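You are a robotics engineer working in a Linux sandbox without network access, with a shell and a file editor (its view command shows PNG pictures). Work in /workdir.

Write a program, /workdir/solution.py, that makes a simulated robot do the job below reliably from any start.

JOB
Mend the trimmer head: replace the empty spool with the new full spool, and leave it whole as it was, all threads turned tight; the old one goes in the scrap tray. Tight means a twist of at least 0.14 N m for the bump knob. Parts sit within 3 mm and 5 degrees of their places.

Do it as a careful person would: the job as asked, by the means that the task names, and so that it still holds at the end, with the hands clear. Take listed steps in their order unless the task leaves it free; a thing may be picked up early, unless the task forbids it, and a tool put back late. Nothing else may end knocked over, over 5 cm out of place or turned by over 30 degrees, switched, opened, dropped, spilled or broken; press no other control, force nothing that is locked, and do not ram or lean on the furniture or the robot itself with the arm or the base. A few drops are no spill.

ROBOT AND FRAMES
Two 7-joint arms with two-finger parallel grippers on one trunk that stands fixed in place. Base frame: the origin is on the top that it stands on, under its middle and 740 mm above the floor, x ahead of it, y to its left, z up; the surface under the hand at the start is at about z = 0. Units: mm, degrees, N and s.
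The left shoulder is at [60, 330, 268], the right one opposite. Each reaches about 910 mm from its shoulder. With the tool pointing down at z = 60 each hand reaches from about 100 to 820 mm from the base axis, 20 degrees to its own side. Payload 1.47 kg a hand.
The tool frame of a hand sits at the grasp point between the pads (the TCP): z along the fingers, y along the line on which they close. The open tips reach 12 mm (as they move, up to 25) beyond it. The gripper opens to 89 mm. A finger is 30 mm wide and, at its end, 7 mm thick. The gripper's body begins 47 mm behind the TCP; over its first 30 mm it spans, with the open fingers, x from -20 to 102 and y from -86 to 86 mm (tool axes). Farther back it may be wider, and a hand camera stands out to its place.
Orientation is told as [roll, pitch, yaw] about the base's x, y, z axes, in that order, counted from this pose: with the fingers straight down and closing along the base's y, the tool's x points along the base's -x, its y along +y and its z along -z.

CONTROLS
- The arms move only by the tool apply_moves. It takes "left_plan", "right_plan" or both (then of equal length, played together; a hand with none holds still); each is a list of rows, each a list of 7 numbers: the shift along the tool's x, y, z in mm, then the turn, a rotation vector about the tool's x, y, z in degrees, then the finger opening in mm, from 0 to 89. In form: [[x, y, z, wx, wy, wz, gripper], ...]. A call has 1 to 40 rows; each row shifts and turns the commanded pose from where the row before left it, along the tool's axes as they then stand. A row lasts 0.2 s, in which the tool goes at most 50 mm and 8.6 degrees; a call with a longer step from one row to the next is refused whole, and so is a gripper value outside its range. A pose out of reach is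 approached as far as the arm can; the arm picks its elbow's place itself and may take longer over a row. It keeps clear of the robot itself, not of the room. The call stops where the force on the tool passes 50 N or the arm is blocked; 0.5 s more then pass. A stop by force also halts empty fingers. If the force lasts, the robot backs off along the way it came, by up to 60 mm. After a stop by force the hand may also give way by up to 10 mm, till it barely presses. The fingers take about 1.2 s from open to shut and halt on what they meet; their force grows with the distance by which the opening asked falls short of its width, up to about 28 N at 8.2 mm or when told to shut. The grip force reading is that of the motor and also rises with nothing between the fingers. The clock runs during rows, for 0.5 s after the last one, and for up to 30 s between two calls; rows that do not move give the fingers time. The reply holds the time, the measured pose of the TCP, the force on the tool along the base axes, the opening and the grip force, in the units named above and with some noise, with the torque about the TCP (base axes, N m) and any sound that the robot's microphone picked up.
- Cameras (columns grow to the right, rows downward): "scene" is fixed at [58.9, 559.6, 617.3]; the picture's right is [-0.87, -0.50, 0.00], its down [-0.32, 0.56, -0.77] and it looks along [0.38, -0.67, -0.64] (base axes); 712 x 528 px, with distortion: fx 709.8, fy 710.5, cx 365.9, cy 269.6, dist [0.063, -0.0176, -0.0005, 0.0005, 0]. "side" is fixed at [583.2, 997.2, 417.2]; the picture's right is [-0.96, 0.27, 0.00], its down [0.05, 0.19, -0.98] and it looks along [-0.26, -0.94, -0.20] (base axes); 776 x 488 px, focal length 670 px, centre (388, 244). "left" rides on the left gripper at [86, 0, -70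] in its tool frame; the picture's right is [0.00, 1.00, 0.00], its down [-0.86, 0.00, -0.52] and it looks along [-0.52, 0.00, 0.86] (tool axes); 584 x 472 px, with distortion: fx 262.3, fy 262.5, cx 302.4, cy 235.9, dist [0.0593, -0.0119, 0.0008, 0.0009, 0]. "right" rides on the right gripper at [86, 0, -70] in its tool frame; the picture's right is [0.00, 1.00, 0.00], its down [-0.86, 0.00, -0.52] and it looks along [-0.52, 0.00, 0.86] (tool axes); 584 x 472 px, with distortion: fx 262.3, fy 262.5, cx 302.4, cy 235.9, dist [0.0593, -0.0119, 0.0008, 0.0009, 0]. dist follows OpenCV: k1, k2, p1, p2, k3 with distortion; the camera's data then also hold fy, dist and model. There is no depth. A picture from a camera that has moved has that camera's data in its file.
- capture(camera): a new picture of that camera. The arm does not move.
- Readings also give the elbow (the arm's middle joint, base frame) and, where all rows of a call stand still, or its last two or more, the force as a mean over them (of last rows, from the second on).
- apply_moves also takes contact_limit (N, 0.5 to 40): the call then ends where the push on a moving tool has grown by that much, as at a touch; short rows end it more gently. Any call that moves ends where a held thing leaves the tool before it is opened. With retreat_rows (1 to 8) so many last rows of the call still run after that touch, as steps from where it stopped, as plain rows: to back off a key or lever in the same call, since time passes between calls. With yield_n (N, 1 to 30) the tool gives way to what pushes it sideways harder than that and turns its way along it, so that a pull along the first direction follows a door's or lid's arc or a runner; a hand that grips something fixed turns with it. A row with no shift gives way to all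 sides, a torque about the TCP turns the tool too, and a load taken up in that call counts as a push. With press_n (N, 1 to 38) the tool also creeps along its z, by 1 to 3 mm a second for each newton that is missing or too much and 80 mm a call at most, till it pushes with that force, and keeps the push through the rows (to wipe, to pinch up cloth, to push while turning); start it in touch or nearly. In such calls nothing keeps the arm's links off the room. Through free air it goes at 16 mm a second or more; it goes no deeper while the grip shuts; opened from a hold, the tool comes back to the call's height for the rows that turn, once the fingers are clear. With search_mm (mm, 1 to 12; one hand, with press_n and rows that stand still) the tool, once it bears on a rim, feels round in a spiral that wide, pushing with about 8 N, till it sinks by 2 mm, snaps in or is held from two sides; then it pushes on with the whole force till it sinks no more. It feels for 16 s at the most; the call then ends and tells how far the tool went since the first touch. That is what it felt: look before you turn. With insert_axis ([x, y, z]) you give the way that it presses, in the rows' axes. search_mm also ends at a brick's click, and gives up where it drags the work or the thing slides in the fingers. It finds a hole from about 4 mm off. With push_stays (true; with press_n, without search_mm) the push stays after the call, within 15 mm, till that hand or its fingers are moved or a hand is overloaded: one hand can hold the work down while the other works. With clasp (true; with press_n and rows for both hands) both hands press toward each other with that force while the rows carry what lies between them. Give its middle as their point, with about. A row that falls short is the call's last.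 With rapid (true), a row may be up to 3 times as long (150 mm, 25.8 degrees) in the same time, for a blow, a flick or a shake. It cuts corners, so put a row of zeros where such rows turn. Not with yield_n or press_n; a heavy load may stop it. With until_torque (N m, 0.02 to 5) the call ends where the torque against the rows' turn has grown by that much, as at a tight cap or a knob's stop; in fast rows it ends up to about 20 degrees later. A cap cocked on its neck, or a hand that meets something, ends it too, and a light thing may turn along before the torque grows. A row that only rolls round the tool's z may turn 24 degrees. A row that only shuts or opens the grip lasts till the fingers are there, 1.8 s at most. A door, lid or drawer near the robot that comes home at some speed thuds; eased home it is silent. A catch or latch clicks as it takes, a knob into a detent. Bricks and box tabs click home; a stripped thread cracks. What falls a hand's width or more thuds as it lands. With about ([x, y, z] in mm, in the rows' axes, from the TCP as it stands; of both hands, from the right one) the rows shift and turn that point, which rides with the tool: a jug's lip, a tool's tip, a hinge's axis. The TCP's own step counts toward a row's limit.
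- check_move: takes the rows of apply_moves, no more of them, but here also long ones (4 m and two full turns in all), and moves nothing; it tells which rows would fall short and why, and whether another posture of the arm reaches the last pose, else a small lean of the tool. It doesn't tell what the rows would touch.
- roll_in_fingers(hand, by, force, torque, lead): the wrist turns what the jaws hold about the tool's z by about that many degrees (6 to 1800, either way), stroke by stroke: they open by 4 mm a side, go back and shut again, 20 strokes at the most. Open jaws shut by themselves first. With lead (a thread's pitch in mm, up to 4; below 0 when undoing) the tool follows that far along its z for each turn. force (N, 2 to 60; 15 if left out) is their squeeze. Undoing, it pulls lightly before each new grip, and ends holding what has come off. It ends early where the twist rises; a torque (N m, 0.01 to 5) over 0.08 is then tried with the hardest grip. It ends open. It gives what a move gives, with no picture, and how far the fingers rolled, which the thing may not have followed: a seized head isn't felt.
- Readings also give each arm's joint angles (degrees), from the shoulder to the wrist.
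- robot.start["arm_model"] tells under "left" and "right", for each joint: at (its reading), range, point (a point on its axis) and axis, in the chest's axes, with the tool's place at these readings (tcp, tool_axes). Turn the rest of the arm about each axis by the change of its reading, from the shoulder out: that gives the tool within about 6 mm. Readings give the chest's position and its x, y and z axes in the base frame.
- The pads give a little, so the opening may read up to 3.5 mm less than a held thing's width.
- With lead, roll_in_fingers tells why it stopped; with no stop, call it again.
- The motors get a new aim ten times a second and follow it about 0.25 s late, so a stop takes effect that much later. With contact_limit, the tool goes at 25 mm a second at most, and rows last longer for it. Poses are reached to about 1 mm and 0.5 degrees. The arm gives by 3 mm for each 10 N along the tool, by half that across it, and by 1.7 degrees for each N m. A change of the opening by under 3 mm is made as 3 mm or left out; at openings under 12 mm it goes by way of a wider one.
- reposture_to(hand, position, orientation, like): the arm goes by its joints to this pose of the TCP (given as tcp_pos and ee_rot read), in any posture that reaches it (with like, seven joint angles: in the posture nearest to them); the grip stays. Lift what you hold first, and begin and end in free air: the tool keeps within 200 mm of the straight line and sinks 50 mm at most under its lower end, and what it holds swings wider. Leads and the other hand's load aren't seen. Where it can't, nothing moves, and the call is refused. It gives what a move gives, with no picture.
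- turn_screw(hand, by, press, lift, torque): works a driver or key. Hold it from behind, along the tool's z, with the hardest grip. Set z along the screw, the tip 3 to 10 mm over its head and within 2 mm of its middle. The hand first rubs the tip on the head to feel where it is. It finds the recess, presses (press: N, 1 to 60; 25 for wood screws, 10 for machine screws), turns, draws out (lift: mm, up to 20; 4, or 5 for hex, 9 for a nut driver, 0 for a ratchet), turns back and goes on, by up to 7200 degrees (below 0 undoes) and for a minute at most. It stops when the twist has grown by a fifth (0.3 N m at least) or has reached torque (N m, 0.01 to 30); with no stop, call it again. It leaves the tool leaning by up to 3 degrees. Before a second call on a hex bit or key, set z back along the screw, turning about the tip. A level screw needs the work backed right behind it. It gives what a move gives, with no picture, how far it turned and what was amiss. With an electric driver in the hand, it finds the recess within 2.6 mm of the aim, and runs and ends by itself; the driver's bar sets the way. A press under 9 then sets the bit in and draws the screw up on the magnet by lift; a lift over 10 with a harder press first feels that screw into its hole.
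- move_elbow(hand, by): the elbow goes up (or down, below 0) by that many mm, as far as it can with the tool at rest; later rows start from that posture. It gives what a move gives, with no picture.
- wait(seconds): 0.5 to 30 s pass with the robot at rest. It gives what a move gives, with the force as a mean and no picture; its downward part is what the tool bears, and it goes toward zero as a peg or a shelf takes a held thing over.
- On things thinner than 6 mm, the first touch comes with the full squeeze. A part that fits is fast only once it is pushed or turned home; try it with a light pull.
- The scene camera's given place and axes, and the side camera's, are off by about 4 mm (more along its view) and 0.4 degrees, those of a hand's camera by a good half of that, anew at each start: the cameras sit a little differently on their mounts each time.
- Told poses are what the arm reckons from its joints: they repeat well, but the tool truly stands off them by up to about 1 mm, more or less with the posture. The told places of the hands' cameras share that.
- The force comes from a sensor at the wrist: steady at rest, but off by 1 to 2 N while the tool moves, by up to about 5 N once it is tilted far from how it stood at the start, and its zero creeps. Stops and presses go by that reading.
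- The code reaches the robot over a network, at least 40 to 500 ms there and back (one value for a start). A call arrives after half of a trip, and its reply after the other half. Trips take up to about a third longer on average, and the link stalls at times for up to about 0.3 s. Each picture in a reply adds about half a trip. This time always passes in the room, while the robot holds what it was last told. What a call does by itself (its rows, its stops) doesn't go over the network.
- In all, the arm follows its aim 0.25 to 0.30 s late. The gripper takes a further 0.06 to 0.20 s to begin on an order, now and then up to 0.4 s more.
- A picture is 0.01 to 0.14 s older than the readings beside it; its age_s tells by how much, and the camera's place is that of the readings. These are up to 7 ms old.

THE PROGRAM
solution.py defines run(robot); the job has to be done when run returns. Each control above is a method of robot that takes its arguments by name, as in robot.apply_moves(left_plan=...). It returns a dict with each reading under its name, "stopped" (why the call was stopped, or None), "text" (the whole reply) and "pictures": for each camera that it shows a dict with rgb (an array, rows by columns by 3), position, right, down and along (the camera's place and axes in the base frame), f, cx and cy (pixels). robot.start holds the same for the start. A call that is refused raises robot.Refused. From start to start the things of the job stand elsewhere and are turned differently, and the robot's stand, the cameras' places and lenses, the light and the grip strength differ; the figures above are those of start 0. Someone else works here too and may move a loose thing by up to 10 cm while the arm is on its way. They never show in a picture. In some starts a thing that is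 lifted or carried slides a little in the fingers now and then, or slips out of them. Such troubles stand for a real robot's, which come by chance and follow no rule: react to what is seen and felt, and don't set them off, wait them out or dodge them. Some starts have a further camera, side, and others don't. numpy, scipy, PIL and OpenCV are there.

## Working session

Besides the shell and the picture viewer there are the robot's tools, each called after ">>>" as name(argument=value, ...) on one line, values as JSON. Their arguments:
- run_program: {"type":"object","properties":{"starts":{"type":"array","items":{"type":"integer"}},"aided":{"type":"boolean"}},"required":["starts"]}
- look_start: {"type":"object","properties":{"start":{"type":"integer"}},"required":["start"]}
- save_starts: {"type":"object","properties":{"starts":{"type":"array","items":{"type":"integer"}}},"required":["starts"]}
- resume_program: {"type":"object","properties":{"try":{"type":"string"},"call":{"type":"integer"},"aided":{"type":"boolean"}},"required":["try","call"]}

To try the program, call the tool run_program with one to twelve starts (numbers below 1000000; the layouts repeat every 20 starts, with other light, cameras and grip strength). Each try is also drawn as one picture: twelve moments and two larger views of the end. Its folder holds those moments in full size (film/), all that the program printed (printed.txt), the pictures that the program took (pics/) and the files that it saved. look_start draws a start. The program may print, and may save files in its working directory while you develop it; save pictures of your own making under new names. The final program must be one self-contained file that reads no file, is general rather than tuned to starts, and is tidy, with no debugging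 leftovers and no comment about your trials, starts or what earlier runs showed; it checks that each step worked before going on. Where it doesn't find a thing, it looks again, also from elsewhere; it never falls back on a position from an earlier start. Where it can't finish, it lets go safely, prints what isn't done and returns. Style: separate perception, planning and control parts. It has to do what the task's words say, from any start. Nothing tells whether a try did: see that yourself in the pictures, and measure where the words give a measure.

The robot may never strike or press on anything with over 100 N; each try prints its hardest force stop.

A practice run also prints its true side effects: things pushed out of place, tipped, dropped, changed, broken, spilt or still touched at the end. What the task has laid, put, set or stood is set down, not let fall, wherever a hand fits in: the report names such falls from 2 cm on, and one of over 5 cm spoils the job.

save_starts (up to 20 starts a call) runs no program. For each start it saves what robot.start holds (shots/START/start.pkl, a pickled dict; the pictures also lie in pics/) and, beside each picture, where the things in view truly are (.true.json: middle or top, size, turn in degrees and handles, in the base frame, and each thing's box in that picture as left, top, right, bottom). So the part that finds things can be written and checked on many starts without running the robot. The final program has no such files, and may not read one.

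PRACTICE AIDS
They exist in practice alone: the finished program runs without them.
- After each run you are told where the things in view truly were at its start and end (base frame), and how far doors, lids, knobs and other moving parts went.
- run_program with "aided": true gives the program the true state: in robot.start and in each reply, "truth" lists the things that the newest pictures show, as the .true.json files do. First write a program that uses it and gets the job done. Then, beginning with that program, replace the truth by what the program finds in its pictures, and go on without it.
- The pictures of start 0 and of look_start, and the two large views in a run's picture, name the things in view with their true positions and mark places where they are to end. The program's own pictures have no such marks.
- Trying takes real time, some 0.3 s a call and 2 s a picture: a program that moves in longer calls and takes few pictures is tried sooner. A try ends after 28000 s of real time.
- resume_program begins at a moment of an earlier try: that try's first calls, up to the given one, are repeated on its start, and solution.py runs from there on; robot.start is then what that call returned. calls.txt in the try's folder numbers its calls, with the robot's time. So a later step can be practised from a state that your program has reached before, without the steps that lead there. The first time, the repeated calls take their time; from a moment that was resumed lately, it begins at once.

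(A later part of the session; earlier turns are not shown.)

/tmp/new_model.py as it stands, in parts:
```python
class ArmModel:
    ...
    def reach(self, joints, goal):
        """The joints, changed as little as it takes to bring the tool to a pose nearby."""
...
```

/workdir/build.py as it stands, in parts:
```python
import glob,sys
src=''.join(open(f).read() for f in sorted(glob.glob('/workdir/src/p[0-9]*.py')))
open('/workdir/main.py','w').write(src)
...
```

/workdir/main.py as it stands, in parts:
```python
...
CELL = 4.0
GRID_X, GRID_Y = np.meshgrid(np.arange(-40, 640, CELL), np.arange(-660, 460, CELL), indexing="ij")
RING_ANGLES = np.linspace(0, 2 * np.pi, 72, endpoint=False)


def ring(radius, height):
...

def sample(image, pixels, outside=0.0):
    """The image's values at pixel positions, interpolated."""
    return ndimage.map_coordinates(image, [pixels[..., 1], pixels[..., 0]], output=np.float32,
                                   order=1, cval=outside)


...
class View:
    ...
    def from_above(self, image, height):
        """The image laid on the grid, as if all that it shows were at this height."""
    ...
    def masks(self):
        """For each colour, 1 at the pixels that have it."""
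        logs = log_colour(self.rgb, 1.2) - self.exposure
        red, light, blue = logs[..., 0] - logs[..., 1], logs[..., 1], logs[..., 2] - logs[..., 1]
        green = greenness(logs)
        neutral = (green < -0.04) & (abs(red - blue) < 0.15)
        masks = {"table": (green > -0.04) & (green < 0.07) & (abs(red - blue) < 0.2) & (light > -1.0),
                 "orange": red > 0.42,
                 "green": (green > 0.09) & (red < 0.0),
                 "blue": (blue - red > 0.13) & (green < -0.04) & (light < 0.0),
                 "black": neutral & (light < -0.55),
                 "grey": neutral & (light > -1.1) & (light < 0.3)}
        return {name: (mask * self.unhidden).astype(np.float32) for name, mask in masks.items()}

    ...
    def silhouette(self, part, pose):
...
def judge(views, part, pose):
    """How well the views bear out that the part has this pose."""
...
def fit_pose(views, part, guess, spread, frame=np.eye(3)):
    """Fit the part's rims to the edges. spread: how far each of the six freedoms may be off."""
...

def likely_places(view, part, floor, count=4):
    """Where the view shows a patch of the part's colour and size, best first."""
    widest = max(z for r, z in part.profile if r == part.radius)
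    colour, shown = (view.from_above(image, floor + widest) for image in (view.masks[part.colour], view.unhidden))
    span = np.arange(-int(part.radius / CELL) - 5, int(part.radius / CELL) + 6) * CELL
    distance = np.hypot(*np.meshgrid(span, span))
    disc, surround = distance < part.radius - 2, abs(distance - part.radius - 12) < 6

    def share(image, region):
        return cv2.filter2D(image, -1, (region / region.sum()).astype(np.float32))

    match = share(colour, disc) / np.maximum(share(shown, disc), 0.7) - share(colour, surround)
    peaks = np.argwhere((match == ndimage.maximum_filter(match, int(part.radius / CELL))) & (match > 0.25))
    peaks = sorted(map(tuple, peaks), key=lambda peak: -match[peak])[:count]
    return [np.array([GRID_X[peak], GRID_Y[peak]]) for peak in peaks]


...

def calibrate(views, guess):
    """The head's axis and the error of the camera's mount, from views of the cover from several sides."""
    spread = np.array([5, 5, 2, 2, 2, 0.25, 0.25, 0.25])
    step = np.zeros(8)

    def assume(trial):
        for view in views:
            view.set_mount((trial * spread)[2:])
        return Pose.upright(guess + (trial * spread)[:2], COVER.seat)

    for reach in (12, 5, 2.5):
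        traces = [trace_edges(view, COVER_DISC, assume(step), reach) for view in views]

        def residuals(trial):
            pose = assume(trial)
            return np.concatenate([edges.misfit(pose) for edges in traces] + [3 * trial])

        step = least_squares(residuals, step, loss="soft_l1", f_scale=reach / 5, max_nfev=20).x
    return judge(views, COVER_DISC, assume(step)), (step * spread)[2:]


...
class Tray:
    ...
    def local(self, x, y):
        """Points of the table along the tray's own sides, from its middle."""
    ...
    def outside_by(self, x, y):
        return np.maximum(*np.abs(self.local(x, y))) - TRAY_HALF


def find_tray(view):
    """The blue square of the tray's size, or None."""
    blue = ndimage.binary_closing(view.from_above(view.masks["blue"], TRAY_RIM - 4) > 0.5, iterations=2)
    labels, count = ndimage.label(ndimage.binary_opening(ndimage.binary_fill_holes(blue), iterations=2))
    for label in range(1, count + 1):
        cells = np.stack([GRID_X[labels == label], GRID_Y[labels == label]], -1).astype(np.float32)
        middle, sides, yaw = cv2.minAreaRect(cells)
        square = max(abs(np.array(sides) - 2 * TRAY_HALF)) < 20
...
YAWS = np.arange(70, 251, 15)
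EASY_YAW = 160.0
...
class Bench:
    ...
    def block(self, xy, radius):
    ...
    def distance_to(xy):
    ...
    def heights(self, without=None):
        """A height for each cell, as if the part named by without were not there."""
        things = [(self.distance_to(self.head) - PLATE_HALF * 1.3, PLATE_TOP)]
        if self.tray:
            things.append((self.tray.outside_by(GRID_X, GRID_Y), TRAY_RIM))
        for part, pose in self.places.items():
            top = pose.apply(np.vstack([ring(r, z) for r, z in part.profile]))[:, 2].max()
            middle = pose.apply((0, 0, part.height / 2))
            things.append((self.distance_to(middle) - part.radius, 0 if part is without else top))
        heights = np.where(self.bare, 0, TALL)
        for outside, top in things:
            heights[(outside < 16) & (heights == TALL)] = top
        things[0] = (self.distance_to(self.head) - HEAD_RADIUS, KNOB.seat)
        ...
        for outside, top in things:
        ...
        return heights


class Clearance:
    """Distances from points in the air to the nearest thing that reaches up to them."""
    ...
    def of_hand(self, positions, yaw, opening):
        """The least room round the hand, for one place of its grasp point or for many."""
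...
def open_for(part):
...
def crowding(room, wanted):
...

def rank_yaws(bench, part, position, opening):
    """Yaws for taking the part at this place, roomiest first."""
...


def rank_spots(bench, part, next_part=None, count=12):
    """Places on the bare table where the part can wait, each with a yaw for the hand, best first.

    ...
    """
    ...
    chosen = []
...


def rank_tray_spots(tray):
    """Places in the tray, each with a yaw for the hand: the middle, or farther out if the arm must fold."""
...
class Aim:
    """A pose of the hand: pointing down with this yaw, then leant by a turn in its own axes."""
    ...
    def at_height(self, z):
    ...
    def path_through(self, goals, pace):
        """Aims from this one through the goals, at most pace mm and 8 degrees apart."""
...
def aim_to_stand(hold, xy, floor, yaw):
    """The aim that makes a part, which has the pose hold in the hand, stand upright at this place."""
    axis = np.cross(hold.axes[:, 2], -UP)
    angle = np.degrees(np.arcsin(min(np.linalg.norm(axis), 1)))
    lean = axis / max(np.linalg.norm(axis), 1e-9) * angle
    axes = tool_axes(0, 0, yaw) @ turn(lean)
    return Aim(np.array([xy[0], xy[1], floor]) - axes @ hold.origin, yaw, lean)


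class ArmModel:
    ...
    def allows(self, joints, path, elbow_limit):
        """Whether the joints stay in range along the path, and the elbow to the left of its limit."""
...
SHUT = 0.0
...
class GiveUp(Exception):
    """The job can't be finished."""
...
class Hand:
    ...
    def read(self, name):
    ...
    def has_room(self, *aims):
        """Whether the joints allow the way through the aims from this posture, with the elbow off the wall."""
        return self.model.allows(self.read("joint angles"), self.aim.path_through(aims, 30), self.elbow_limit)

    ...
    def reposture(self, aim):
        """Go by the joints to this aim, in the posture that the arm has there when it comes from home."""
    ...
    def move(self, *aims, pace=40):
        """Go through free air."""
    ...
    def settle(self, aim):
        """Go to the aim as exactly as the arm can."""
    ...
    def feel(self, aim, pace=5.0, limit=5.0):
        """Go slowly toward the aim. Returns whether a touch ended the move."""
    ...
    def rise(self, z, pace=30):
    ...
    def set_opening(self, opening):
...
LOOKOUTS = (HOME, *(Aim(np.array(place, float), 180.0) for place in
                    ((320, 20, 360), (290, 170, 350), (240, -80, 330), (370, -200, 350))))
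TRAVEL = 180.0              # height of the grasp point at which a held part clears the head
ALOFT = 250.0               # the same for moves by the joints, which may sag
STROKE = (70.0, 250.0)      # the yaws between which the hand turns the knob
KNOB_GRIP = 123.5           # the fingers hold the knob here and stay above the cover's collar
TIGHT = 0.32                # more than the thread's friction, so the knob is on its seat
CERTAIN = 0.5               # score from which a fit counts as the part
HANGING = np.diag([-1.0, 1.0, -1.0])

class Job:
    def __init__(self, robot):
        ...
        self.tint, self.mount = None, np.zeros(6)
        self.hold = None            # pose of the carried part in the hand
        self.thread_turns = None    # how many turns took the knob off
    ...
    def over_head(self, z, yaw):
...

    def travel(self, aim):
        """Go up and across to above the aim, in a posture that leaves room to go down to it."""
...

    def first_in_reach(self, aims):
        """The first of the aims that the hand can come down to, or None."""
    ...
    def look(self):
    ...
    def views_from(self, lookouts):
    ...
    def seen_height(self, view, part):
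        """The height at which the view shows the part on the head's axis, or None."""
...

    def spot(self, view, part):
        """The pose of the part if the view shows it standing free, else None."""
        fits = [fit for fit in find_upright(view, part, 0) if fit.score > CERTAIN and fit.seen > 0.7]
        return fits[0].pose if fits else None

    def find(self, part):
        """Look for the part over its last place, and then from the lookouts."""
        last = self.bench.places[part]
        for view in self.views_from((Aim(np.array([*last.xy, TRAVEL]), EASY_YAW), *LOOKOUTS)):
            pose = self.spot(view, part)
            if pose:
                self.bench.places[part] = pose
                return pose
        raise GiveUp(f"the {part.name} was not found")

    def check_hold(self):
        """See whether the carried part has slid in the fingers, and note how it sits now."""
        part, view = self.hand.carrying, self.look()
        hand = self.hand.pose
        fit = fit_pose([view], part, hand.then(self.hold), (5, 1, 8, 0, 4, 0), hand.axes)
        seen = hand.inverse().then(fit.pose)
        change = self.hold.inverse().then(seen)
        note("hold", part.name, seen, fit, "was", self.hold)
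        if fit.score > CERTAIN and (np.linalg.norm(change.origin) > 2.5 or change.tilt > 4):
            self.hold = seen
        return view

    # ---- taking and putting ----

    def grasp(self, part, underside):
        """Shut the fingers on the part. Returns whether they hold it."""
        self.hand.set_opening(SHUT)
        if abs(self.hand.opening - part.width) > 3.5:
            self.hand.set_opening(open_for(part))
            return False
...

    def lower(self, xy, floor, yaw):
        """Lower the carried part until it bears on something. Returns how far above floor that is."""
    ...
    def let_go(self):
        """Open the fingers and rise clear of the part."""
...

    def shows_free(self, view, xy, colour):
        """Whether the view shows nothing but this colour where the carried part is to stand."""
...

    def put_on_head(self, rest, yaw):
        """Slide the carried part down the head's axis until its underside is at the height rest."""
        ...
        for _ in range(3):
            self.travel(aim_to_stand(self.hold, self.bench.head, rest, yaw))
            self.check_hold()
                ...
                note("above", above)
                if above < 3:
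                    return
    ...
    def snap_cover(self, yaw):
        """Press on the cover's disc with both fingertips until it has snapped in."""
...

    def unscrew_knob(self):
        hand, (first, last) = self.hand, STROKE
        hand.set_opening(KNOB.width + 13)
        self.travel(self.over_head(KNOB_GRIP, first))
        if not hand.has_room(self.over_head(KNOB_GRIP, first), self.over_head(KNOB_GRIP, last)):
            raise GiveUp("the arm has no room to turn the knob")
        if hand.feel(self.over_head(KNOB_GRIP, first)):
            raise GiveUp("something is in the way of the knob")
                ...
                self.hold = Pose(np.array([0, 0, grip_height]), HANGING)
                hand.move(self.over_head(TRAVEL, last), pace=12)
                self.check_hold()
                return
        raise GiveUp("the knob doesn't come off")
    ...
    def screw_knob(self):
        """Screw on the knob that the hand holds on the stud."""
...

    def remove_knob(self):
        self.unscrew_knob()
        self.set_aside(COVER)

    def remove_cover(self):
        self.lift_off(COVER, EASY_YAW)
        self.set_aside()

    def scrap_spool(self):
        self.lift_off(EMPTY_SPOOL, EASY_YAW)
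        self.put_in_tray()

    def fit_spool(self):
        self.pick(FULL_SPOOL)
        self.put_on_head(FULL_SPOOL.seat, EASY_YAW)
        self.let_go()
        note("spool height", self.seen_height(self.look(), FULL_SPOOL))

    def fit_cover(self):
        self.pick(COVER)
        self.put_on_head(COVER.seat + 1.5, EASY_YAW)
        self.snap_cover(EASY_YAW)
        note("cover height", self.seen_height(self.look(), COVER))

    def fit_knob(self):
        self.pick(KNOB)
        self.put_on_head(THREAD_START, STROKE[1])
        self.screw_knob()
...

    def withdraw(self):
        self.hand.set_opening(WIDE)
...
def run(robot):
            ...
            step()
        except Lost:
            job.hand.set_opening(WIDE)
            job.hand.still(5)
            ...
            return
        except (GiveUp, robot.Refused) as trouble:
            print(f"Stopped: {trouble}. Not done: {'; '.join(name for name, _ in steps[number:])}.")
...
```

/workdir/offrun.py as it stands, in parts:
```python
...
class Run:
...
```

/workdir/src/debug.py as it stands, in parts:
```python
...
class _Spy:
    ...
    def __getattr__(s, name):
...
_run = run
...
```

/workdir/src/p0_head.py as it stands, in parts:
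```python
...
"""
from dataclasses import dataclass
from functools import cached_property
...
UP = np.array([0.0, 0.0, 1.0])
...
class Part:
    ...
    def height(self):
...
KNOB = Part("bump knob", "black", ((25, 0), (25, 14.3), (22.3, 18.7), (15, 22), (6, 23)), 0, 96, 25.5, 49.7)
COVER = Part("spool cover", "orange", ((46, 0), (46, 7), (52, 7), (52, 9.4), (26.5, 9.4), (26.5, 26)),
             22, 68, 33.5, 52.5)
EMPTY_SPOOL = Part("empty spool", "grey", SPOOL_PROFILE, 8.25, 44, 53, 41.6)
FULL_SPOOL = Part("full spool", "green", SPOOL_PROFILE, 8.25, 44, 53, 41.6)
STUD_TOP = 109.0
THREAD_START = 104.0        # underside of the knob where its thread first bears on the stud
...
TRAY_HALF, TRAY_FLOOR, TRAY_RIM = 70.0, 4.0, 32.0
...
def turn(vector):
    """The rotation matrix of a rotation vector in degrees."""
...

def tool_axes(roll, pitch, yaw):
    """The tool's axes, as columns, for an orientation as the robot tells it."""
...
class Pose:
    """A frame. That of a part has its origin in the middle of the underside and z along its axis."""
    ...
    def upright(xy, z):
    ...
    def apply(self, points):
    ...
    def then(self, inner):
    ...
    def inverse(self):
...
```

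```bash
cd /workdir && python3 - <<'EOF'
def edit(p):
    global s,path
    path='/workdir/src/'+p; s=open(path).read()
def rep(a,b):
    global s
    assert s.count(a)==1, (s.count(a),a)
    s=s.replace(a,b)
def between(a,b,new):
    global s
    i=s.index(a); j=s.index(b,i) if b else len(s)
    s=s[:i]+new+s[j:]
def save(): open(path,'w').write(s)

edit('p1_perception.py')
rep('(green < -0.04) & (light < 0.0)','(green < -0.04) & (light < 0.4)')
between('def likely_places','def calibrate','''def best_of(fits):
    return max(fits, key=lambda fit: fit.score, default=None)


def patch_match(view, colour, radius, height):
    """For each cell, how well the view shows a lone round patch of this colour there, at this height."""
    painted, shown = (view.from_above(image, height) for image in (view.masks[colour], view.unhidden))
    span = np.arange(-int(radius / CELL) - 5, int(radius / CELL) + 6) * CELL
    distance = np.hypot(*np.meshgrid(span, span))
    disc, surround = distance < radius - 2, abs(distance - radius - 12) < 6

    def share(image, region):
        return cv2.filter2D(image, -1, (region / region.sum()).astype(np.float32))

    return share(painted, disc) / np.maximum(share(shown, disc), 0.7) - share(painted, surround)


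def peaks_of(match, apart, count=4):
    peaks = np.argwhere((match == ndimage.maximum_filter(match, apart)) & (match > 0.25))
    return sorted(map(tuple, peaks), key=lambda peak: -match[peak])[:count]


def find_upright(view, part, floor):
    """Fits of the part standing on a surface of this height."""
    widest = max(z for r, z in part.profile if r == part.radius)
    match = patch_match(view, part.colour, part.radius, floor + widest)
    return [fit_pose([view], part, Pose.upright((GRID_X[peak], GRID_Y[peak]), floor), (10, 10, 0, 0, 0, 0))
            for peak in peaks_of(match, int(part.radius / CELL))]


def overlap(views, part, pose):
    """How well the part's silhouettes cover the patches of its colour, from 0 to 1."""
    shares = []
    for view in views:
        inside = view.silhouette(part, pose) * view.unhidden
        near = cv2.dilate(inside, np.ones((21, 21), np.uint8))
        painted = view.masks[part.colour] * near
        shares.append(np.sum(painted * inside) / max(np.sum(np.maximum(painted, inside)), 1))
    return float(np.mean(shares))


def find_fallen(views, part, near):
    """The best fit of the part lying anyhow and at any height, from views from several sides."""
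    heights = np.arange(12.0, 130, 10)
    match = np.stack([np.min([patch_match(view, part.colour, 0.9 * part.radius, z) for view in views], axis=0)
                      for z in heights], -1)
    match[np.hypot(GRID_X - near[0], GRID_Y - near[1]) > 220] = 0
    leans = [np.zeros(3), np.array([180.0, 0, 0])]
    leans += [tilt * side for tilt in (25, 55, 90, 125, 155) for side in ring(1, 0)[::6]]
    fits = []
    for i, j, k in peaks_of(match, (int(part.radius / CELL),) * 2 + (7,), count=3):
        middle = np.array([GRID_X[i, j], GRID_Y[i, j], heights[k]])
        poses = [Pose(middle - axes[:, 2] * 0.42 * part.height, axes) for axes in map(turn, leans)]
        for pose in sorted(poses, key=lambda pose: -overlap(views, part, pose))[:5] + poses[:2]:
            rough = fit_pose(views, part, pose, (8, 8, 8, 15, 15, 0), pose.axes).pose
            fits.append(fit_pose(views, part, rough, (3, 3, 3, 6, 6, 0), rough.axes))
    return best_of(fit for fit in fits if lowest(part, fit.pose) > -5)


def fit_held(view, part, hold):
    """The part's pose in the hand, given what it was. Mostly it has stayed, or slid straight down."""
    hand = view.hand
    slid = best_of(fit_pose([view], part, hand.then(Pose(hold.origin + (0, 0, depth), hold.axes)),
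                            (2, 1, 2, 0, 0, 0), hand.axes) for depth in (0, 4, 8, 12))
    free = fit_pose([view], part, slid.pose, (6, 1, 4, 0, 6, 0), hand.axes)
    note("held", part.name, hand.inverse().then(slid.pose), slid, hand.inverse().then(free.pose), free)
    if free.score > max(slid.score + 0.2, CERTAIN):
        return hand.inverse().then(free.pose)
    shift = hand.inverse().then(slid.pose).origin - hold.origin
    return Pose(hold.origin + shift * (abs(shift) > (3, 3, 2)) * (slid.score > 0.4), hold.axes)


''')
rep('RING_ANGLES = np.linspace(0, 2 * np.pi, 72, endpoint=False)\n','RING_ANGLES = np.linspace(0, 2 * np.pi, 72, endpoint=False)\nCERTAIN = 0.5               # score from which a fit counts as the part\n')
rep('''def sample(image''','''def rim_points(part, pose):
    return pose.apply(np.vstack([ring(radius, height) for radius, height in part.profile]))


def lowest(part, pose):
    return float(rim_points(part, pose)[:, 2].min())


def sample(image''')
rep('''        return np.maximum(*np.abs(self.local(x, y))) - TRAY_HALF
''','''        return np.maximum(*np.abs(self.local(x, y))) - TRAY_HALF

    def shows_in(self, view):
        """Whether the view bears out that the tray stands here."""
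        outside = self.outside_by(GRID_X, GRID_Y)
        blue, table = (view.from_above(view.masks[colour], TRAY_RIM / 2) > 0.5 for colour in ("blue", "table"))
        amiss = np.sum(table & (outside < -14)) + np.sum(blue & (abs(outside - 26) < 12))
        note("tray", np.sum(blue & (outside < 0)), amiss)
        return amiss < 0.08 * np.sum(blue & (outside < 0))
''')
save()

edit('p2_planning.py')
rep('top = pose.apply(np.vstack([ring(r, z) for r, z in part.profile]))[:, 2].max()','top = rim_points(part, pose)[:, 2].max()')
save()

edit('p3_hand.py')
rep('''        """Whether the joints allow the way through the aims from this posture, with the elbow off the wall."""
        return self.model.allows(self.read("joint angles"), self.aim.path_through(aims, 30), self.elbow_limit)''',
'''        """Whether this posture allows the way through the aims, with the elbow well off the wall."""
        return self.model.allows(self.read("joint angles"), self.aim.path_through(aims, 30), self.elbow_limit + 20)''')
save()

edit('p4_job.py')
rep("CERTAIN = 0.5               # score from which a fit counts as the part\n","")
rep('''        self.hold = None  ''','''        self.fallen = set()         # parts that may lie anyhow near their last place
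        self.hold = None  ''')
between('    def travel(self','    def first_in_reach','''    def travel(self, aim, *further):
        """Go up and across to above the aim, in a posture that leaves room for it and the further aims."""
        hand, high = self.hand, aim.at_height(max(aim.position[2], TRAVEL))
        hand.rise(TRAVEL)
        if self.bench.head is not None and not hand.has_room(high, aim, *further):
            hand.move(self.over_head(ALOFT, EASY_YAW), pace=30)
            hand.reposture(self.over_head(ALOFT, EASY_YAW))
        hand.move(high, pace=30 if hand.carrying else 45)

''')
between('    def spot(self','    # ---- taking','''    def spot(self, view, part):
        """The pose of the part if the view shows it standing on the table, else None."""
        fit = best_of(fit for fit in find_upright(view, part, 0) if fit.score > CERTAIN and fit.seen > 0.7)
        return fit and fit.pose

    def find_standing(self, part, near):
        lookouts = (Aim(np.array([*near, TRAVEL]), EASY_YAW), *LOOKOUTS)
        return next(filter(None, (self.spot(view, part) for view in self.views_from(lookouts))), None)

    def find_lying(self, part, near):
        views = list(self.views_from(Aim(np.array([*near, ALOFT]), yaw) for yaw in (100, 160, 220)))
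        views += itertools.islice(self.views_from(LOOKOUTS), max(2 - len(views), 0))
        fit = find_fallen(views, part, near)
        note("! fallen", part.name, *((fit.pose, fit.pose.tilt, fit) if fit else ()))
        return fit.pose if fit and fit.score > 0.4 else None

    def find(self, part):
        """Look for the part round its last place, and from elsewhere if it isn't there."""
        near = self.bench.places[part].xy
        for search in (self.find_standing, self.find_lying)[::-1 if part in self.fallen else 1]:
            pose = search(part, near)
            if pose:
                self.bench.places[part] = pose
                return pose
        raise GiveUp(f"the {part.name} was not found")

    def check_hold(self):
        """See whether the carried part has slid in the fingers, and note how it sits now."""
        view, was = self.look(), self.hold
        self.hold = fit_held(view, self.hand.carrying, self.hold)
        note("hold", self.hand.carrying.name, self.hold, "was", was)
        return view

''')
between('    def grasp(self','    def lower(self','''    def take(self, part, pose, aim):
        """Go down round the part, grip it and lift it a little. Returns whether the fingers hold it."""
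        hand = self.hand
        hand.settle(aim.at_height(hand.aim.position[2]))
        if hand.feel(aim):
            return False
        hand.set_opening(SHUT)
        if abs(hand.opening - part.width) > 3.5:
            hand.set_opening(open_for(part))
            return False
        hand.carrying = part
        self.hold = hold_after_grip(hand.pose, pose)
        self.bench.places.pop(part, None)
        self.fallen.discard(part)
        if hand.feel(aim.at_height(aim.position[2] + 12), pace=2, limit=20):
            raise GiveUp(f"the {part.name} is stuck")
        hand.rise(TRAVEL, pace=15)
        return True

    def pick(self, part):
        """Take the part from wherever it is by now."""
        hand = self.hand
        hand.set_opening(open_for(part))
        for _ in range(5):
            pose = self.find(part)
            if pose.tilt > 35:
                raise GiveUp(f"the {part.name} has turned over")
            aim = self.first_in_reach(rank_grips(self.bench, part, pose))
            if aim is None:
                raise GiveUp(f"the {part.name} is out of reach")
            self.travel(aim)
            if hand.feel(aim.at_height(aim.position[2] + 35)):
                continue
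            fit = fit_pose([self.look()], part, pose, (8, 8, 0, 0, 0, 0))
            if fit.score > 0.4:
                if self.take(part, fit.pose, Aim(aim.position + fit.pose.origin - pose.origin, aim.yaw, aim.lean)):
                    return
                self.fallen.add(part)
        raise GiveUp(f"the {part.name} could not be picked up")

    def lift_off(self, part):
        """Take the cover or the spool off the head."""
        aim = self.over_head(part.seat + part.grip, EASY_YAW)
        self.hand.set_opening(open_for(part))
        for _ in range(3):
            self.travel(aim)
            self.hand.move(aim.at_height(STUD_TOP + 35))
            if self.take(part, Pose.upright(self.bench.head, part.seat), aim):
                return
        raise GiveUp(f"the {part.name} could not be gripped in the head")

    def bring(self, part, take, put):
        """Take the part and put it. If it slips out on the way, pick it up where it fell and go on."""
        for _ in range(5):
            try:
                take(part)
                return put(part)
            except Lost:
                note("! lost", part.name, self.hand.pose)
                self.bench.places[part] = Pose.upright(self.hand.pose.xy, 0)
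                self.fallen.add(part)
                take = self.pick
        raise GiveUp(f"the {part.name} keeps slipping out")

''')
between('    def shows_free','    def put_on_head','''    def shows_bare(self, view, xy):
        """Whether the view shows nothing but table where the carried part is to stand."""
        part = self.hand.carrying
        shown = view.unhidden * (1 - cv2.dilate(view.silhouette(part, view.hand.then(self.hold)), np.ones((15, 15))))
        needed = (self.bench.distance_to(xy) < part.radius + 5) & (view.from_above(shown, 0) > 0.9)
        other = np.sum(needed & (view.from_above(view.masks["table"], 0) < 0.5))
        note("free", needed.sum(), other)
        return other < 8 + 0.1 * needed.sum()

    def put_down(self, spots, floor, is_ready):
        """Stand the carried part on the first spot in reach. Returns that spot, and whether it stands."""
        part = self.hand.carrying
        aim = self.first_in_reach(aim_to_stand(self.hold, xy, floor, yaw) for xy, yaw in spots)
        if aim is None:
            raise GiveUp(f"there is no place in reach for the {part.name}")
        xy = aim.pose.then(self.hold).xy
        self.travel(aim)
        if not is_ready(self.check_hold(), xy) or self.lower(xy, floor, aim.yaw) > 7:
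            return xy, False
        self.let_go()
        self.bench.places[part] = Pose.upright(xy, floor)
        return xy, True

    def set_aside(self, part):
        """Stand the carried part on a bare spot of the table."""
        for _ in range(4):
            spots = rank_spots(self.bench, part, next_part=COVER if part is KNOB else None)
            xy, stands = self.put_down(spots, 0, self.shows_bare)
            if stands:
                self.find(part)
                return
            self.bench.block(xy, part.radius)
        raise GiveUp(f"there is no place to put the {part.name}")

    def put_in_tray(self, part):
        bench = self.bench
        for _ in range(4):
            if self.put_down(rank_tray_spots(bench.tray), TRAY_FLOOR, lambda view, xy: bench.tray.shows_in(view))[1]:
                note("in tray", judge([self.look()], part, bench.places[part]))
                return
            bench.tray = next(filter(None, map(find_tray, self.views_from(LOOKOUTS))), bench.tray)
        raise GiveUp("the empty spool could not be put in the tray")

''')
rep('''    def put_on_head(self, rest, yaw):''','''    def put_on_head(self, rest, yaw, *further):''')
rep('self.travel(aim_to_stand(self.hold, self.bench.head, rest, yaw))','self.travel(aim_to_stand(self.hold, self.bench.head, rest, yaw), *further)')
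rep('if above < 3:','if above < 3.5:')
rep('''    def unscrew_knob(self):''','''    def unscrew(self, knob):''')
rep('''        self.travel(self.over_head(KNOB_GRIP, first))
        if not hand.has_room(self.over_head(KNOB_GRIP, first), self.over_head(KNOB_GRIP, last)):
            raise GiveUp("the arm has no room to turn the knob")
''','''        self.travel(self.over_head(KNOB_GRIP, first), self.over_head(KNOB_GRIP, last))
''')
rep('''                hand.move(self.over_head(TRAVEL, last), pace=12)
                self.check_hold()
''','''                hand.rise(TRAVEL, pace=15)
''')
between('    def remove_knob','    def withdraw','''    def remove_knob(self):
        self.bring(KNOB, self.unscrew, self.set_aside)

    def remove_cover(self):
        self.bring(COVER, self.lift_off, self.set_aside)

    def scrap_spool(self):
        self.bring(EMPTY_SPOOL, self.lift_off, self.put_in_tray)

    def fit_spool(self):
        self.bring(FULL_SPOOL, self.pick, lambda part: self.put_on_head(part.seat, EASY_YAW))
        self.let_go()
        note("spool height", self.seen_height(self.look(), FULL_SPOOL))

    def fit_cover(self):
        self.bring(COVER, self.pick, lambda part: self.put_on_head(part.seat + 1.5, EASY_YAW))
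        self.snap_cover(EASY_YAW)
        note("cover height", self.seen_height(self.look(), COVER))

    def fit_knob(self):
        stroke = [self.over_head(z, yaw) for z, yaw in ((TRAVEL, STROKE[1]), (KNOB_GRIP, STROKE[0] - 10))]
        self.bring(KNOB, self.pick, lambda part: self.put_on_head(THREAD_START, STROKE[1], *stroke))
        self.screw_knob()
        self.travel(self.over_head(TRAVEL, EASY_YAW))
        note("knob height", self.seen_height(self.look(), KNOB))

''')
between('        except Lost:\n            job.hand','        except (GiveUp','')
save()

edit('p2_planning.py')
between('def rank_yaws','def rank_spots','''def rank_grips(bench, part, pose):
    """Aims for taking the part, along its axis, roomiest first."""
    clearance, axis = Clearance(bench.heights(without=part)), pose.axes[:, 2] if pose.tilt > 6 else UP
    position = pose.origin + axis * part.grip
    yaws = sorted(YAWS, key=lambda yaw: crowding(clearance.of_hand(position, yaw, open_for(part)), 30)
                  + 0.3 * abs(yaw - EASY_YAW))
    return [Aim(position, float(yaw), turn_between(-UP, axis @ tool_axes(0, 0, yaw))) for yaw in yaws]


def hold_after_grip(hand, pose):
    """The part's pose in the hand once the fingers have centred it between them."""
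    inside = hand.inverse().then(pose)
    axis = inside.axes[:, 2] * (1, 0, 1)
    return Pose(inside.origin * (1, 0, 1), turn(turn_between(inside.axes[:, 2], axis)) @ inside.axes)


''')
between('''    axis = np.cross(hold.axes[:, 2], -UP)''','''    axes = tool_axes(0, 0, yaw) @ turn(lean)''','''    lean = turn_between(hold.axes[:, 2], -UP)
''')
save()
edit('p0_head.py')
rep('from dataclasses','import itertools\nfrom dataclasses')
rep('def tool_axes','''def turn_between(start, end):
    """The shortest turn, as a rotation vector in degrees, from one direction to another."""
    axis = np.cross(start, end)
    size = np.linalg.norm(axis)
    return axis / max(size, 1e-9) * np.degrees(np.arctan2(size, np.dot(start, end)))


def tool_axes''')
save()
EOF
cat > src/drop.py <<'EOF'

# ---- development: let parts fall on purpose ----
class _Dropper(_Spy):
    PARTS = DROP_PARTS
    def setup(s):
        import zlib
        s.rng = np.random.default_rng(zlib.crc32(s.start["pictures"]["right"]["rgb"].tobytes()) + DROP_SEED)
        s.carry = None; s.done = set()
    def apply_moves(s, **k):
        send = _Spy.__getattr__(s, "apply_moves")
        part = _JOB[0].hand.carrying if _JOB else None
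        if part is None or "right_plan" not in k or _STEP[0] in s.done or part.name not in s.PARTS:
            s.carry = None
            return send(**k)
        if s.carry is None:
            s.carry = s.rng.uniform(*DROP_AT)
        plan = k["right_plan"]
        for i, row in enumerate(plan):
            s.carry -= np.linalg.norm(row[:3])
            if s.carry < 0:
                s.done.add(_STEP[0])
                rows = [r for r in plan[:max(i - 1, 0)]] + [r[:6] + [part.width + 9] for r in plan[max(i - 1, 0):i + 3]]
                rows += [[0.0] * 6 + [part.width + 9]] * 2
                r = dict(send(**dict(k, right_plan=rows[:40])))
                r["stopped"] = "the held thing left the tool"
                return r
        return send(**k)
_JOB, _STEP = [], [None]
_init = Job.__init__
def _new(self, robot):
    _init(self, robot); _JOB.append(self)
Job.__init__ = _new
_note = note
def note(*a):
    if a[0] == "STEP": _STEP[0] = a[1]
    _note(*a)
def run(robot):
    spy = _Dropper(robot); spy.setup(); _run(spy)
EOF
cat > src/cfg.py <<'EOF'
DROP_PARTS = ("bump knob", "spool cover", "empty spool", "full spool"); DROP_SEED = 0; DROP_AT = (20, 400)
EOF
python3 build.py debug.py cfg.py drop.py && python3 -c "import ast;ast.parse(open('solution.py').read())"
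cat > t15.py <<'EOF'
from offrun import *
import main,time
main.note=lambda *a:None
R=Run('021_start51'); V=[R.view(n) for n in (11,12)]
t=time.time(); f=find_fallen(V,COVER,(344,60)); print(f.pose.origin,f.pose.tilt,f.score,time.time()-t)
V=[R.view(n) for n in (3,4,5)]
t=time.time(); f=find_fallen(V,KNOB,(300,-90)); print(f.pose.origin,f.pose.tilt,f.score,time.time()-t)
R=Run('021_start44'); tr=find_tray(R.view(1)); main.note=print
print(tr, tr.shows_in(R.view(13)), [Tray(tr.xy+d,tr.yaw).shows_in(R.view(13)) for d in ((25,0),(-25,0),(0,25),(0,-25))])
EOF
python3 t15.py
```

```text
[343.9  59.6  -0.1] 0.6116221879150432 0.9943650953045449 0.9818503856658936
[ 307.9 -100.    95.8] 3.5363964992593853 0.6428592018489971 2.6344354152679443
tray 715 2
tray 613 176
tray 550 118
tray 532 86
tray 690 89
Tray(xy=array([ 268., -250.]), yaw=90.0) True [np.False_, np.False_, np.False_, np.False_]
```

>>> run_program(starts=[60,62,64,66,67,68,71,79], aided=true)

```text
start 60: the program ran to its end; ended at 304 s after 192 calls; force stops 0; side effects: none; picture: runs/022_start60/film.png
truly, at the start (base frame, mm): full spool middle [361.0, 102.0, 26.0], turned -158.0 degrees; spool cover middle [308.0, -100.0, 81.0], turned -90.0 degrees; bump knob middle [308.0, -100.0, 108.0], turned -90.0 degrees; scrap top [368.0, -300.0, 4.0], turned -90.0 degrees; scrap tray middle [368.0, -300.0, 16.0], turned -90.0 degrees; trimmer head leaflet middle [604.0, -84.0, 133.0], turned -88.0 degrees; air filter pod middle [404.0, 285.0, 28.0], turned -90.0 degrees; carburetor middle [322.0, 279.0, 32.0], turned -90.0 degrees
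truly, at the end (base frame, mm): full spool middle [361.0, 102.0, 26.0], turned -158.0 degrees; spool cover middle [248.0, 59.0, 13.0], turned -91.0 degrees; bump knob middle [170.0, -18.0, 12.0], turned 158.0 degrees; empty spool middle [308.0, -99.0, 70.0], turned -91.0 degrees; scrap top [368.0, -300.0, 4.0], turned -90.0 degrees; scrap tray middle [368.0, -300.0, 16.0], turned -90.0 degrees; trimmer head leaflet middle [604.0, -84.0, 133.0], turned -88.0 degrees; small spark plug middle [320.0, 371.0, 39.0], turned -90.0 degrees; reed block middle [404.0, 367.0, 28.0], turned -90.0 degrees; finned head middle [443.0, 485.0, 12.0], turned 0.0 degrees; plug cap middle [320.0, 327.0, 30.0], turned -90.0 degrees; cap nut middle [272.0, 343.0, 20.0], turned -90.0 degrees; engine leaflet middle [617.0, 560.0, 133.0], turned -90.0 degrees; carburetor middle [322.0, 279.0, 32.0], turned -90.0 degrees; cap nut middle [272.0, 271.0, 20.0], turned -90.0 degrees; cap nut middle [272.0, 307.0, 20.0], turned -90.0 degrees
Stopped: the empty spool has turned over. Not done: put the empty spool in the scrap tray; put in the full spool; snap on the cover; screw the knob tight; take the hand away.

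start 62: the program ran to its end; ended at 233 s after 149 calls; force stops 0; side effects: none; picture: runs/022_start62/film.png
truly, at the start (base frame, mm): full spool middle [169.0, 30.0, 26.0], turned 129.0 degrees; spool cover middle [208.0, -150.0, 81.0], turned -90.0 degrees; bump knob middle [208.0, -150.0, 108.0], turned -90.0 degrees; scrap top [268.0, -350.0, 4.0], turned -90.0 degrees; trimmer head leaflet middle [412.0, -28.0, 133.0], turned -85.0 degrees; scrap tray middle [268.0, -350.0, 16.0], turned -90.0 degrees; air filter pod middle [304.0, 235.0, 28.0], turned -90.0 degrees
truly, at the end (base frame, mm): full spool middle [169.0, 31.0, 26.0], turned 129.0 degrees; spool cover middle [145.0, 10.0, 42.0], turned -89.0 degrees; bump knob middle [216.0, 103.0, 12.0], turned -77.0 degrees; empty spool middle [208.0, -150.0, 70.0], turned -90.0 degrees; scrap top [268.0, -350.0, 4.0], turned -90.0 degrees; cap nut middle [172.0, 221.0, 20.0], turned -90.0 degrees; carburetor middle [222.0, 229.0, 32.0], turned -90.0 degrees; cap nut middle [172.0, 257.0, 20.0], turned -90.0 degrees; plug cap middle [220.0, 277.0, 30.0], turned -90.0 degrees; cap nut middle [172.0, 293.0, 20.0], turned -90.0 degrees; air filter pod middle [304.0, 235.0, 28.0], turned -90.0 degrees; small spark plug middle [220.0, 321.0, 39.0], turned -90.0 degrees; cap nut middle [172.0, 329.0, 20.0], turned -90.0 degrees; trimmer head leaflet middle [412.0, -28.0, 133.0], turned -85.0 degrees; engine leaflet middle [517.0, 510.0, 133.0], turned -90.0 degrees; reed block middle [304.0, 317.0, 28.0], turned -90.0 degrees
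Stopped: the spool cover has turned over. Not done: take off the cover; put the empty spool in the scrap tray; put in the full spool; snap on the cover; screw the knob tight; take the hand away.

start 64: the program ran to its end; ended at 170 s after 109 calls; force stops 0; side effects: none; picture: runs/022_start64/film.png
truly, at the start (base frame, mm): full spool middle [294.0, 171.0, 26.0], turned 153.0 degrees; spool cover middle [208.0, -50.0, 81.0], turned -90.0 degrees; bump knob middle [208.0, -50.0, 108.0], turned -90.0 degrees; scrap top [268.0, -250.0, 4.0], turned -90.0 degrees; trimmer head leaflet middle [482.0, -124.0, 133.0], turned -87.0 degrees; scrap tray middle [268.0, -250.0, 16.0], turned -90.0 degrees; air filter pod middle [304.0, 335.0, 28.0], turned -90.0 degrees; carburetor middle [222.0, 329.0, 32.0], turned -90.0 degrees
truly, at the end (base frame, mm): full spool middle [294.0, 171.0, 26.0], turned 153.0 degrees; spool cover middle [208.0, -50.0, 81.0], turned -90.0 degrees; bump knob middle [120.0, 115.0, 12.0], turned 138.0 degrees; empty spool middle [208.0, -50.0, 70.0], turned -90.0 degrees; scrap top [268.0, -250.0, 4.0], turned -90.0 degrees; trimmer head leaflet middle [482.0, -124.0, 133.0], turned -87.0 degrees; carburetor middle [222.0, 329.0, 32.0], turned -90.0 degrees; cap nut middle [172.0, 321.0, 20.0], turned -90.0 degrees; engine leaflet middle [516.0, 610.0, 133.0], turned -90.0 degrees; air filter pod middle [304.0, 335.0, 28.0], turned -90.0 degrees; scrap tray middle [268.0, -250.0, 16.0], turned -90.0 degrees; reed block middle [304.0, 417.0, 28.0], turned -90.0 degrees; finned head middle [343.0, 535.0, 12.0], turned 0.0 degrees; cap nut middle [172.0, 357.0, 20.0], turned -90.0 degrees; small spark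 plug middle [220.0, 421.0, 39.0], turned -90.0 degrees; plug cap middle [220.0, 377.0, 30.0], turned -90.0 degrees
Stopped: the bump knob has turned over. Not done: take off the knob; take off the cover; put the empty spool in the scrap tray; put in the full spool; snap on the cover; screw the knob tight; take the hand away.

start 66: the program ran to its end; ended at 177 s after 108 calls; force stops 0; side effects: none; picture: runs/022_start66/film.png
truly, at the start (base frame, mm): full spool middle [182.0, 93.0, 26.0], turned -142.0 degrees; spool cover middle [258.0, -50.0, 81.0], turned -90.0 degrees; bump knob middle [258.0, -50.0, 108.0], turned -90.0 degrees; scrap top [318.0, -250.0, 4.0], turned -90.0 degrees; trimmer head leaflet middle [540.0, -156.0, 133.0], turned -94.0 degrees; scrap tray middle [318.0, -250.0, 16.0], turned -90.0 degrees; air filter pod middle [354.0, 335.0, 28.0], turned -90.0 degrees; carburetor middle [272.0, 329.0, 32.0], turned -90.0 degrees
truly, at the end (base frame, mm): full spool middle [181.0, 93.0, 26.0], turned -142.0 degrees; spool cover middle [258.0, -50.0, 81.0], turned -90.0 degrees; bump knob middle [257.0, 45.0, 12.0], turned -28.0 degrees; empty spool middle [258.0, -50.0, 70.0], turned -90.0 degrees; scrap top [318.0, -250.0, 4.0], turned -90.0 degrees; carburetor middle [272.0, 329.0, 32.0], turned -90.0 degrees; cap nut middle [222.0, 321.0, 20.0], turned -90.0 degrees; air filter pod middle [354.0, 335.0, 28.0], turned -90.0 degrees; cap nut middle [222.0, 357.0, 20.0], turned -90.0 degrees; plug cap middle [270.0, 377.0, 30.0], turned -90.0 degrees; cap nut middle [222.0, 393.0, 20.0], turned -90.0 degrees; small spark plug middle [270.0, 421.0, 39.0], turned -90.0 degrees; cap nut middle [222.0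, 429.0, 20.0], turned -90.0 degrees; reed block middle [354.0, 417.0, 28.0], turned -90.0 degrees; finned head middle [393.0, 535.0, 12.0], turned 0.0 degrees; engine leaflet middle [567.0, 610.0, 133.0], turned -90.0 degrees
Stopped: the bump knob has turned over. Not done: take off the knob; take off the cover; put the empty spool in the scrap tray; put in the full spool; snap on the cover; screw the knob tight; take the hand away.

start 67: the program ran to its end; ended at 431 s after 246 calls; force stops 0; side effects: none; picture: runs/022_start67/film.png
truly, at the start (base frame, mm): full spool middle [291.0, 81.0, 26.0], turned 169.0 degrees; spool cover middle [308.0, -150.0, 81.0], turned -90.0 degrees; bump knob middle [308.0, -150.0, 108.0], turned -90.0 degrees; scrap top [368.0, -350.0, 4.0], turned -90.0 degrees; scrap tray middle [368.0, -350.0, 16.0], turned -90.0 degrees; trimmer head leaflet middle [609.0, -234.0, 133.0], turned -95.0 degrees; carburetor middle [322.0, 229.0, 32.0], turned -90.0 degrees; air filter pod middle [404.0, 235.0, 28.0], turned -90.0 degrees
truly, at the end (base frame, mm): full spool middle [309.0, -150.0, 70.0], turned 82.0 degrees; spool cover middle [318.0, 59.0, 13.0], turned -180.0 degrees; bump knob middle [201.0, -20.0, 12.0], turned 105.0 degrees; empty spool middle [370.0, -353.0, 30.0], turned -173.0 degrees; scrap top [368.0, -350.0, 4.0], turned -90.0 degrees; scrap tray middle [368.0, -350.0, 16.0], turned -90.0 degrees; trimmer head leaflet middle [609.0, -234.0, 133.0], turned -95.0 degrees; cylinder barrel middle [443.0, 575.0, 27.0], turned -180.0 degrees; small spark plug middle [320.0, 321.0, 39.0], turned -90.0 degrees; finned head middle [443.0, 435.0, 12.0], turned 0.0 degrees; engine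 leaflet middle [617.0, 510.0, 133.0], turned -90.0 degrees; reed block middle [404.0, 317.0, 28.0], turned -90.0 degrees; cap nut middle [272.0, 329.0, 20.0], turned -90.0 degrees; carburetor middle [322.0, 229.0, 32.0], turned -90.0 degrees; cap nut middle [272.0, 221.0, 20.0], turned -90.0 degrees; plug cap middle [320.0, 277.0, 30.0], turned -90.0 degrees
Stopped: the spool cover has turned over. Not done: snap on the cover; screw the knob tight; take the hand away.

start 68: the program ran to its end; ended at 371 s after 255 calls; force stops 0; side effects: none; picture: runs/022_start68/film.png
truly, at the start (base frame, mm): full spool middle [293.0, 113.0, 26.0], turned -43.0 degrees; spool cover middle [258.0, -50.0, 81.0], turned -90.0 degrees; bump knob middle [258.0, -50.0, 108.0], turned -90.0 degrees; scrap top [318.0, -250.0, 4.0], turned -90.0 degrees; trimmer head leaflet middle [536.0, -160.0, 133.0], turned -84.0 degrees; air filter pod middle [354.0, 335.0, 28.0], turned -90.0 degrees; carburetor middle [272.0, 329.0, 32.0], turned -90.0 degrees; scrap tray middle [318.0, -250.0, 16.0], turned -90.0 degrees; cap nut middle [222.0, 321.0, 20.0], turned -90.0 degrees; plug cap middle [270.0, 377.0, 30.0], turned -90.0 degrees; cap nut middle [222.0, 357.0, 20.0], turned -90.0 degrees; reed block middle [354.0, 417.0, 28.0], turned -90.0 degrees; small spark plug middle [270.0, 421.0, 39.0], turned -90.0 degrees
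truly, at the end (base frame, mm): full spool middle [261.0, 181.0, 38.0], turned -47.0 degrees; spool cover middle [170.0, 92.0, 13.0], turned -78.0 degrees; bump knob middle [268.0, 222.0, 16.0], turned 52.0 degrees; empty spool middle [318.0, -248.0, 30.0], turned -172.0 degrees; scrap top [318.0, -250.0, 4.0], turned -90.0 degrees; trimmer head leaflet middle [536.0, -160.0, 133.0], turned -84.0 degrees; scrap tray middle [318.0, -250.0, 16.0], turned -90.0 degrees; small spark plug middle [270.0, 421.0, 39.0], turned -90.0 degrees; reed block middle [354.0, 417.0, 28.0], turned -90.0 degrees; finned head middle [393.0, 535.0, 12.0], turned 0.0 degrees; plug cap middle [270.0, 377.0, 30.0], turned -90.0 degrees; engine leaflet middle [566.0, 610.0, 133.0], turned -90.0 degrees; cap nut middle [222.0, 429.0, 20.0], turned -90.0 degrees; cap nut middle [222.0, 393.0, 20.0], turned -90.0 degrees; air filter pod middle [354.0, 335.0, 28.0], turned -90.0 degrees; carburetor middle [272.0, 329.0, 32.0], turned -90.0 degrees
Stopped: the full spool was not found. Not done: put in the full spool; snap on the cover; screw the knob tight; take the hand away.

start 71: the program ran to its end; ended at 407 s after 221 calls; force stops 0; side effects: none; picture: runs/022_start71/film.png
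truly, at the start (base frame, mm): full spool middle [207.0, 102.0, 26.0], turned -137.0 degrees; spool cover middle [308.0, -100.0, 81.0], turned -90.0 degrees; bump knob middle [308.0, -100.0, 108.0], turned -90.0 degrees; scrap top [368.0, -300.0, 4.0], turned -90.0 degrees; trimmer head leaflet middle [587.0, -129.0, 133.0], turned -100.0 degrees; scrap tray middle [368.0, -300.0, 16.0], turned -90.0 degrees; air filter pod middle [404.0, 285.0, 28.0], turned -90.0 degrees; carburetor middle [322.0, 279.0, 32.0], turned -90.0 degrees
truly, at the end (base frame, mm): full spool middle [207.0, 102.0, 26.0], turned -137.0 degrees; spool cover middle [345.0, 61.0, 13.0], turned -46.0 degrees; bump knob middle [185.0, 11.0, 12.0], turned -97.0 degrees; empty spool middle [397.0, -65.0, 32.0], turned -85.0 degrees; scrap top [368.0, -301.0, 4.0], turned -90.0 degrees; trimmer head leaflet middle [587.0, -129.0, 133.0], turned -100.0 degrees; scrap tray middle [368.0, -301.0, 16.0], turned -90.0 degrees; small spark plug middle [320.0, 371.0, 39.0], turned -90.0 degrees; cylinder barrel middle [443.0, 625.0, 27.0], turned -180.0 degrees; reed block middle [404.0, 367.0, 28.0], turned -90.0 degrees; cap nut middle [272.0, 379.0, 20.0], turned -90.0 degrees; finned head middle [443.0, 485.0, 12.0], turned 0.0 degrees; plug cap middle [320.0, 327.0, 30.0], turned -90.0 degrees; cap nut middle [272.0, 343.0, 20.0], turned -90.0 degrees; engine leaflet middle [616.0, 560.0, 133.0], turned -90.0 degrees; carburetor middle [322.0, 279.0, 32.0], turned -90.0 degrees
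Stopped: the empty spool was not found. Not done: put the empty spool in the scrap tray; put in the full spool; snap on the cover; screw the knob tight; take the hand away.

start 79: the program ran to its end; ended at 912 s after 455 calls; force stops 0; side effects: te nut3 tipped; te nut3 was pushed out of place; picture: runs/022_start79/film.png
truly, at the start (base frame, mm): full spool middle [170.0, 58.0, 26.0], turned -122.0 degrees; spool cover middle [308.0, -50.0, 81.0], turned -90.0 degrees; bump knob middle [308.0, -50.0, 108.0], turned -90.0 degrees; scrap top [368.0, -250.0, 4.0], turned -90.0 degrees; scrap tray middle [368.0, -250.0, 16.0], turned -90.0 degrees; trimmer head leaflet middle [599.0, -29.0, 133.0], turned -85.0 degrees; air filter pod middle [404.0, 335.0, 28.0], turned -90.0 degrees
truly, at the end (base frame, mm): full spool middle [309.0, -50.0, 70.0], turned -125.0 degrees; spool cover middle [308.0, -50.0, 81.0], turned -118.0 degrees; bump knob middle [308.0, -50.0, 108.0], turned -6.0 degrees; empty spool middle [366.0, -244.0, 30.0], turned -173.0 degrees; scrap top [368.0, -250.0, 4.0], turned -90.0 degrees; trimmer head leaflet middle [599.0, -29.0, 133.0], turned -85.0 degrees; small spark plug middle [320.0, 421.0, 39.0], turned -90.0 degrees; scrap tray middle [368.0, -250.0, 16.0], turned -90.0 degrees; reed block middle [404.0, 417.0, 28.0], turned -90.0 degrees; cap nut middle [272.0, 429.0, 20.0], turned -90.0 degrees; plug cap middle [320.0, 377.0, 30.0], turned -90.0 degrees; cap nut middle [272.0, 393.0, 20.0], turned -90.0 degrees; finned head middle [443.0, 535.0, 12.0], turned 0.0 degrees; carburetor middle [322.0, 329.0, 32.0], turned -90.0 degrees; cap nut middle [272.0, 362.0, 20.0], turned -88.0 degrees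; air filter pod middle [404.0, 335.0, 28.0], turned -90.0 degrees
The spool is changed and the knob is tight.
```

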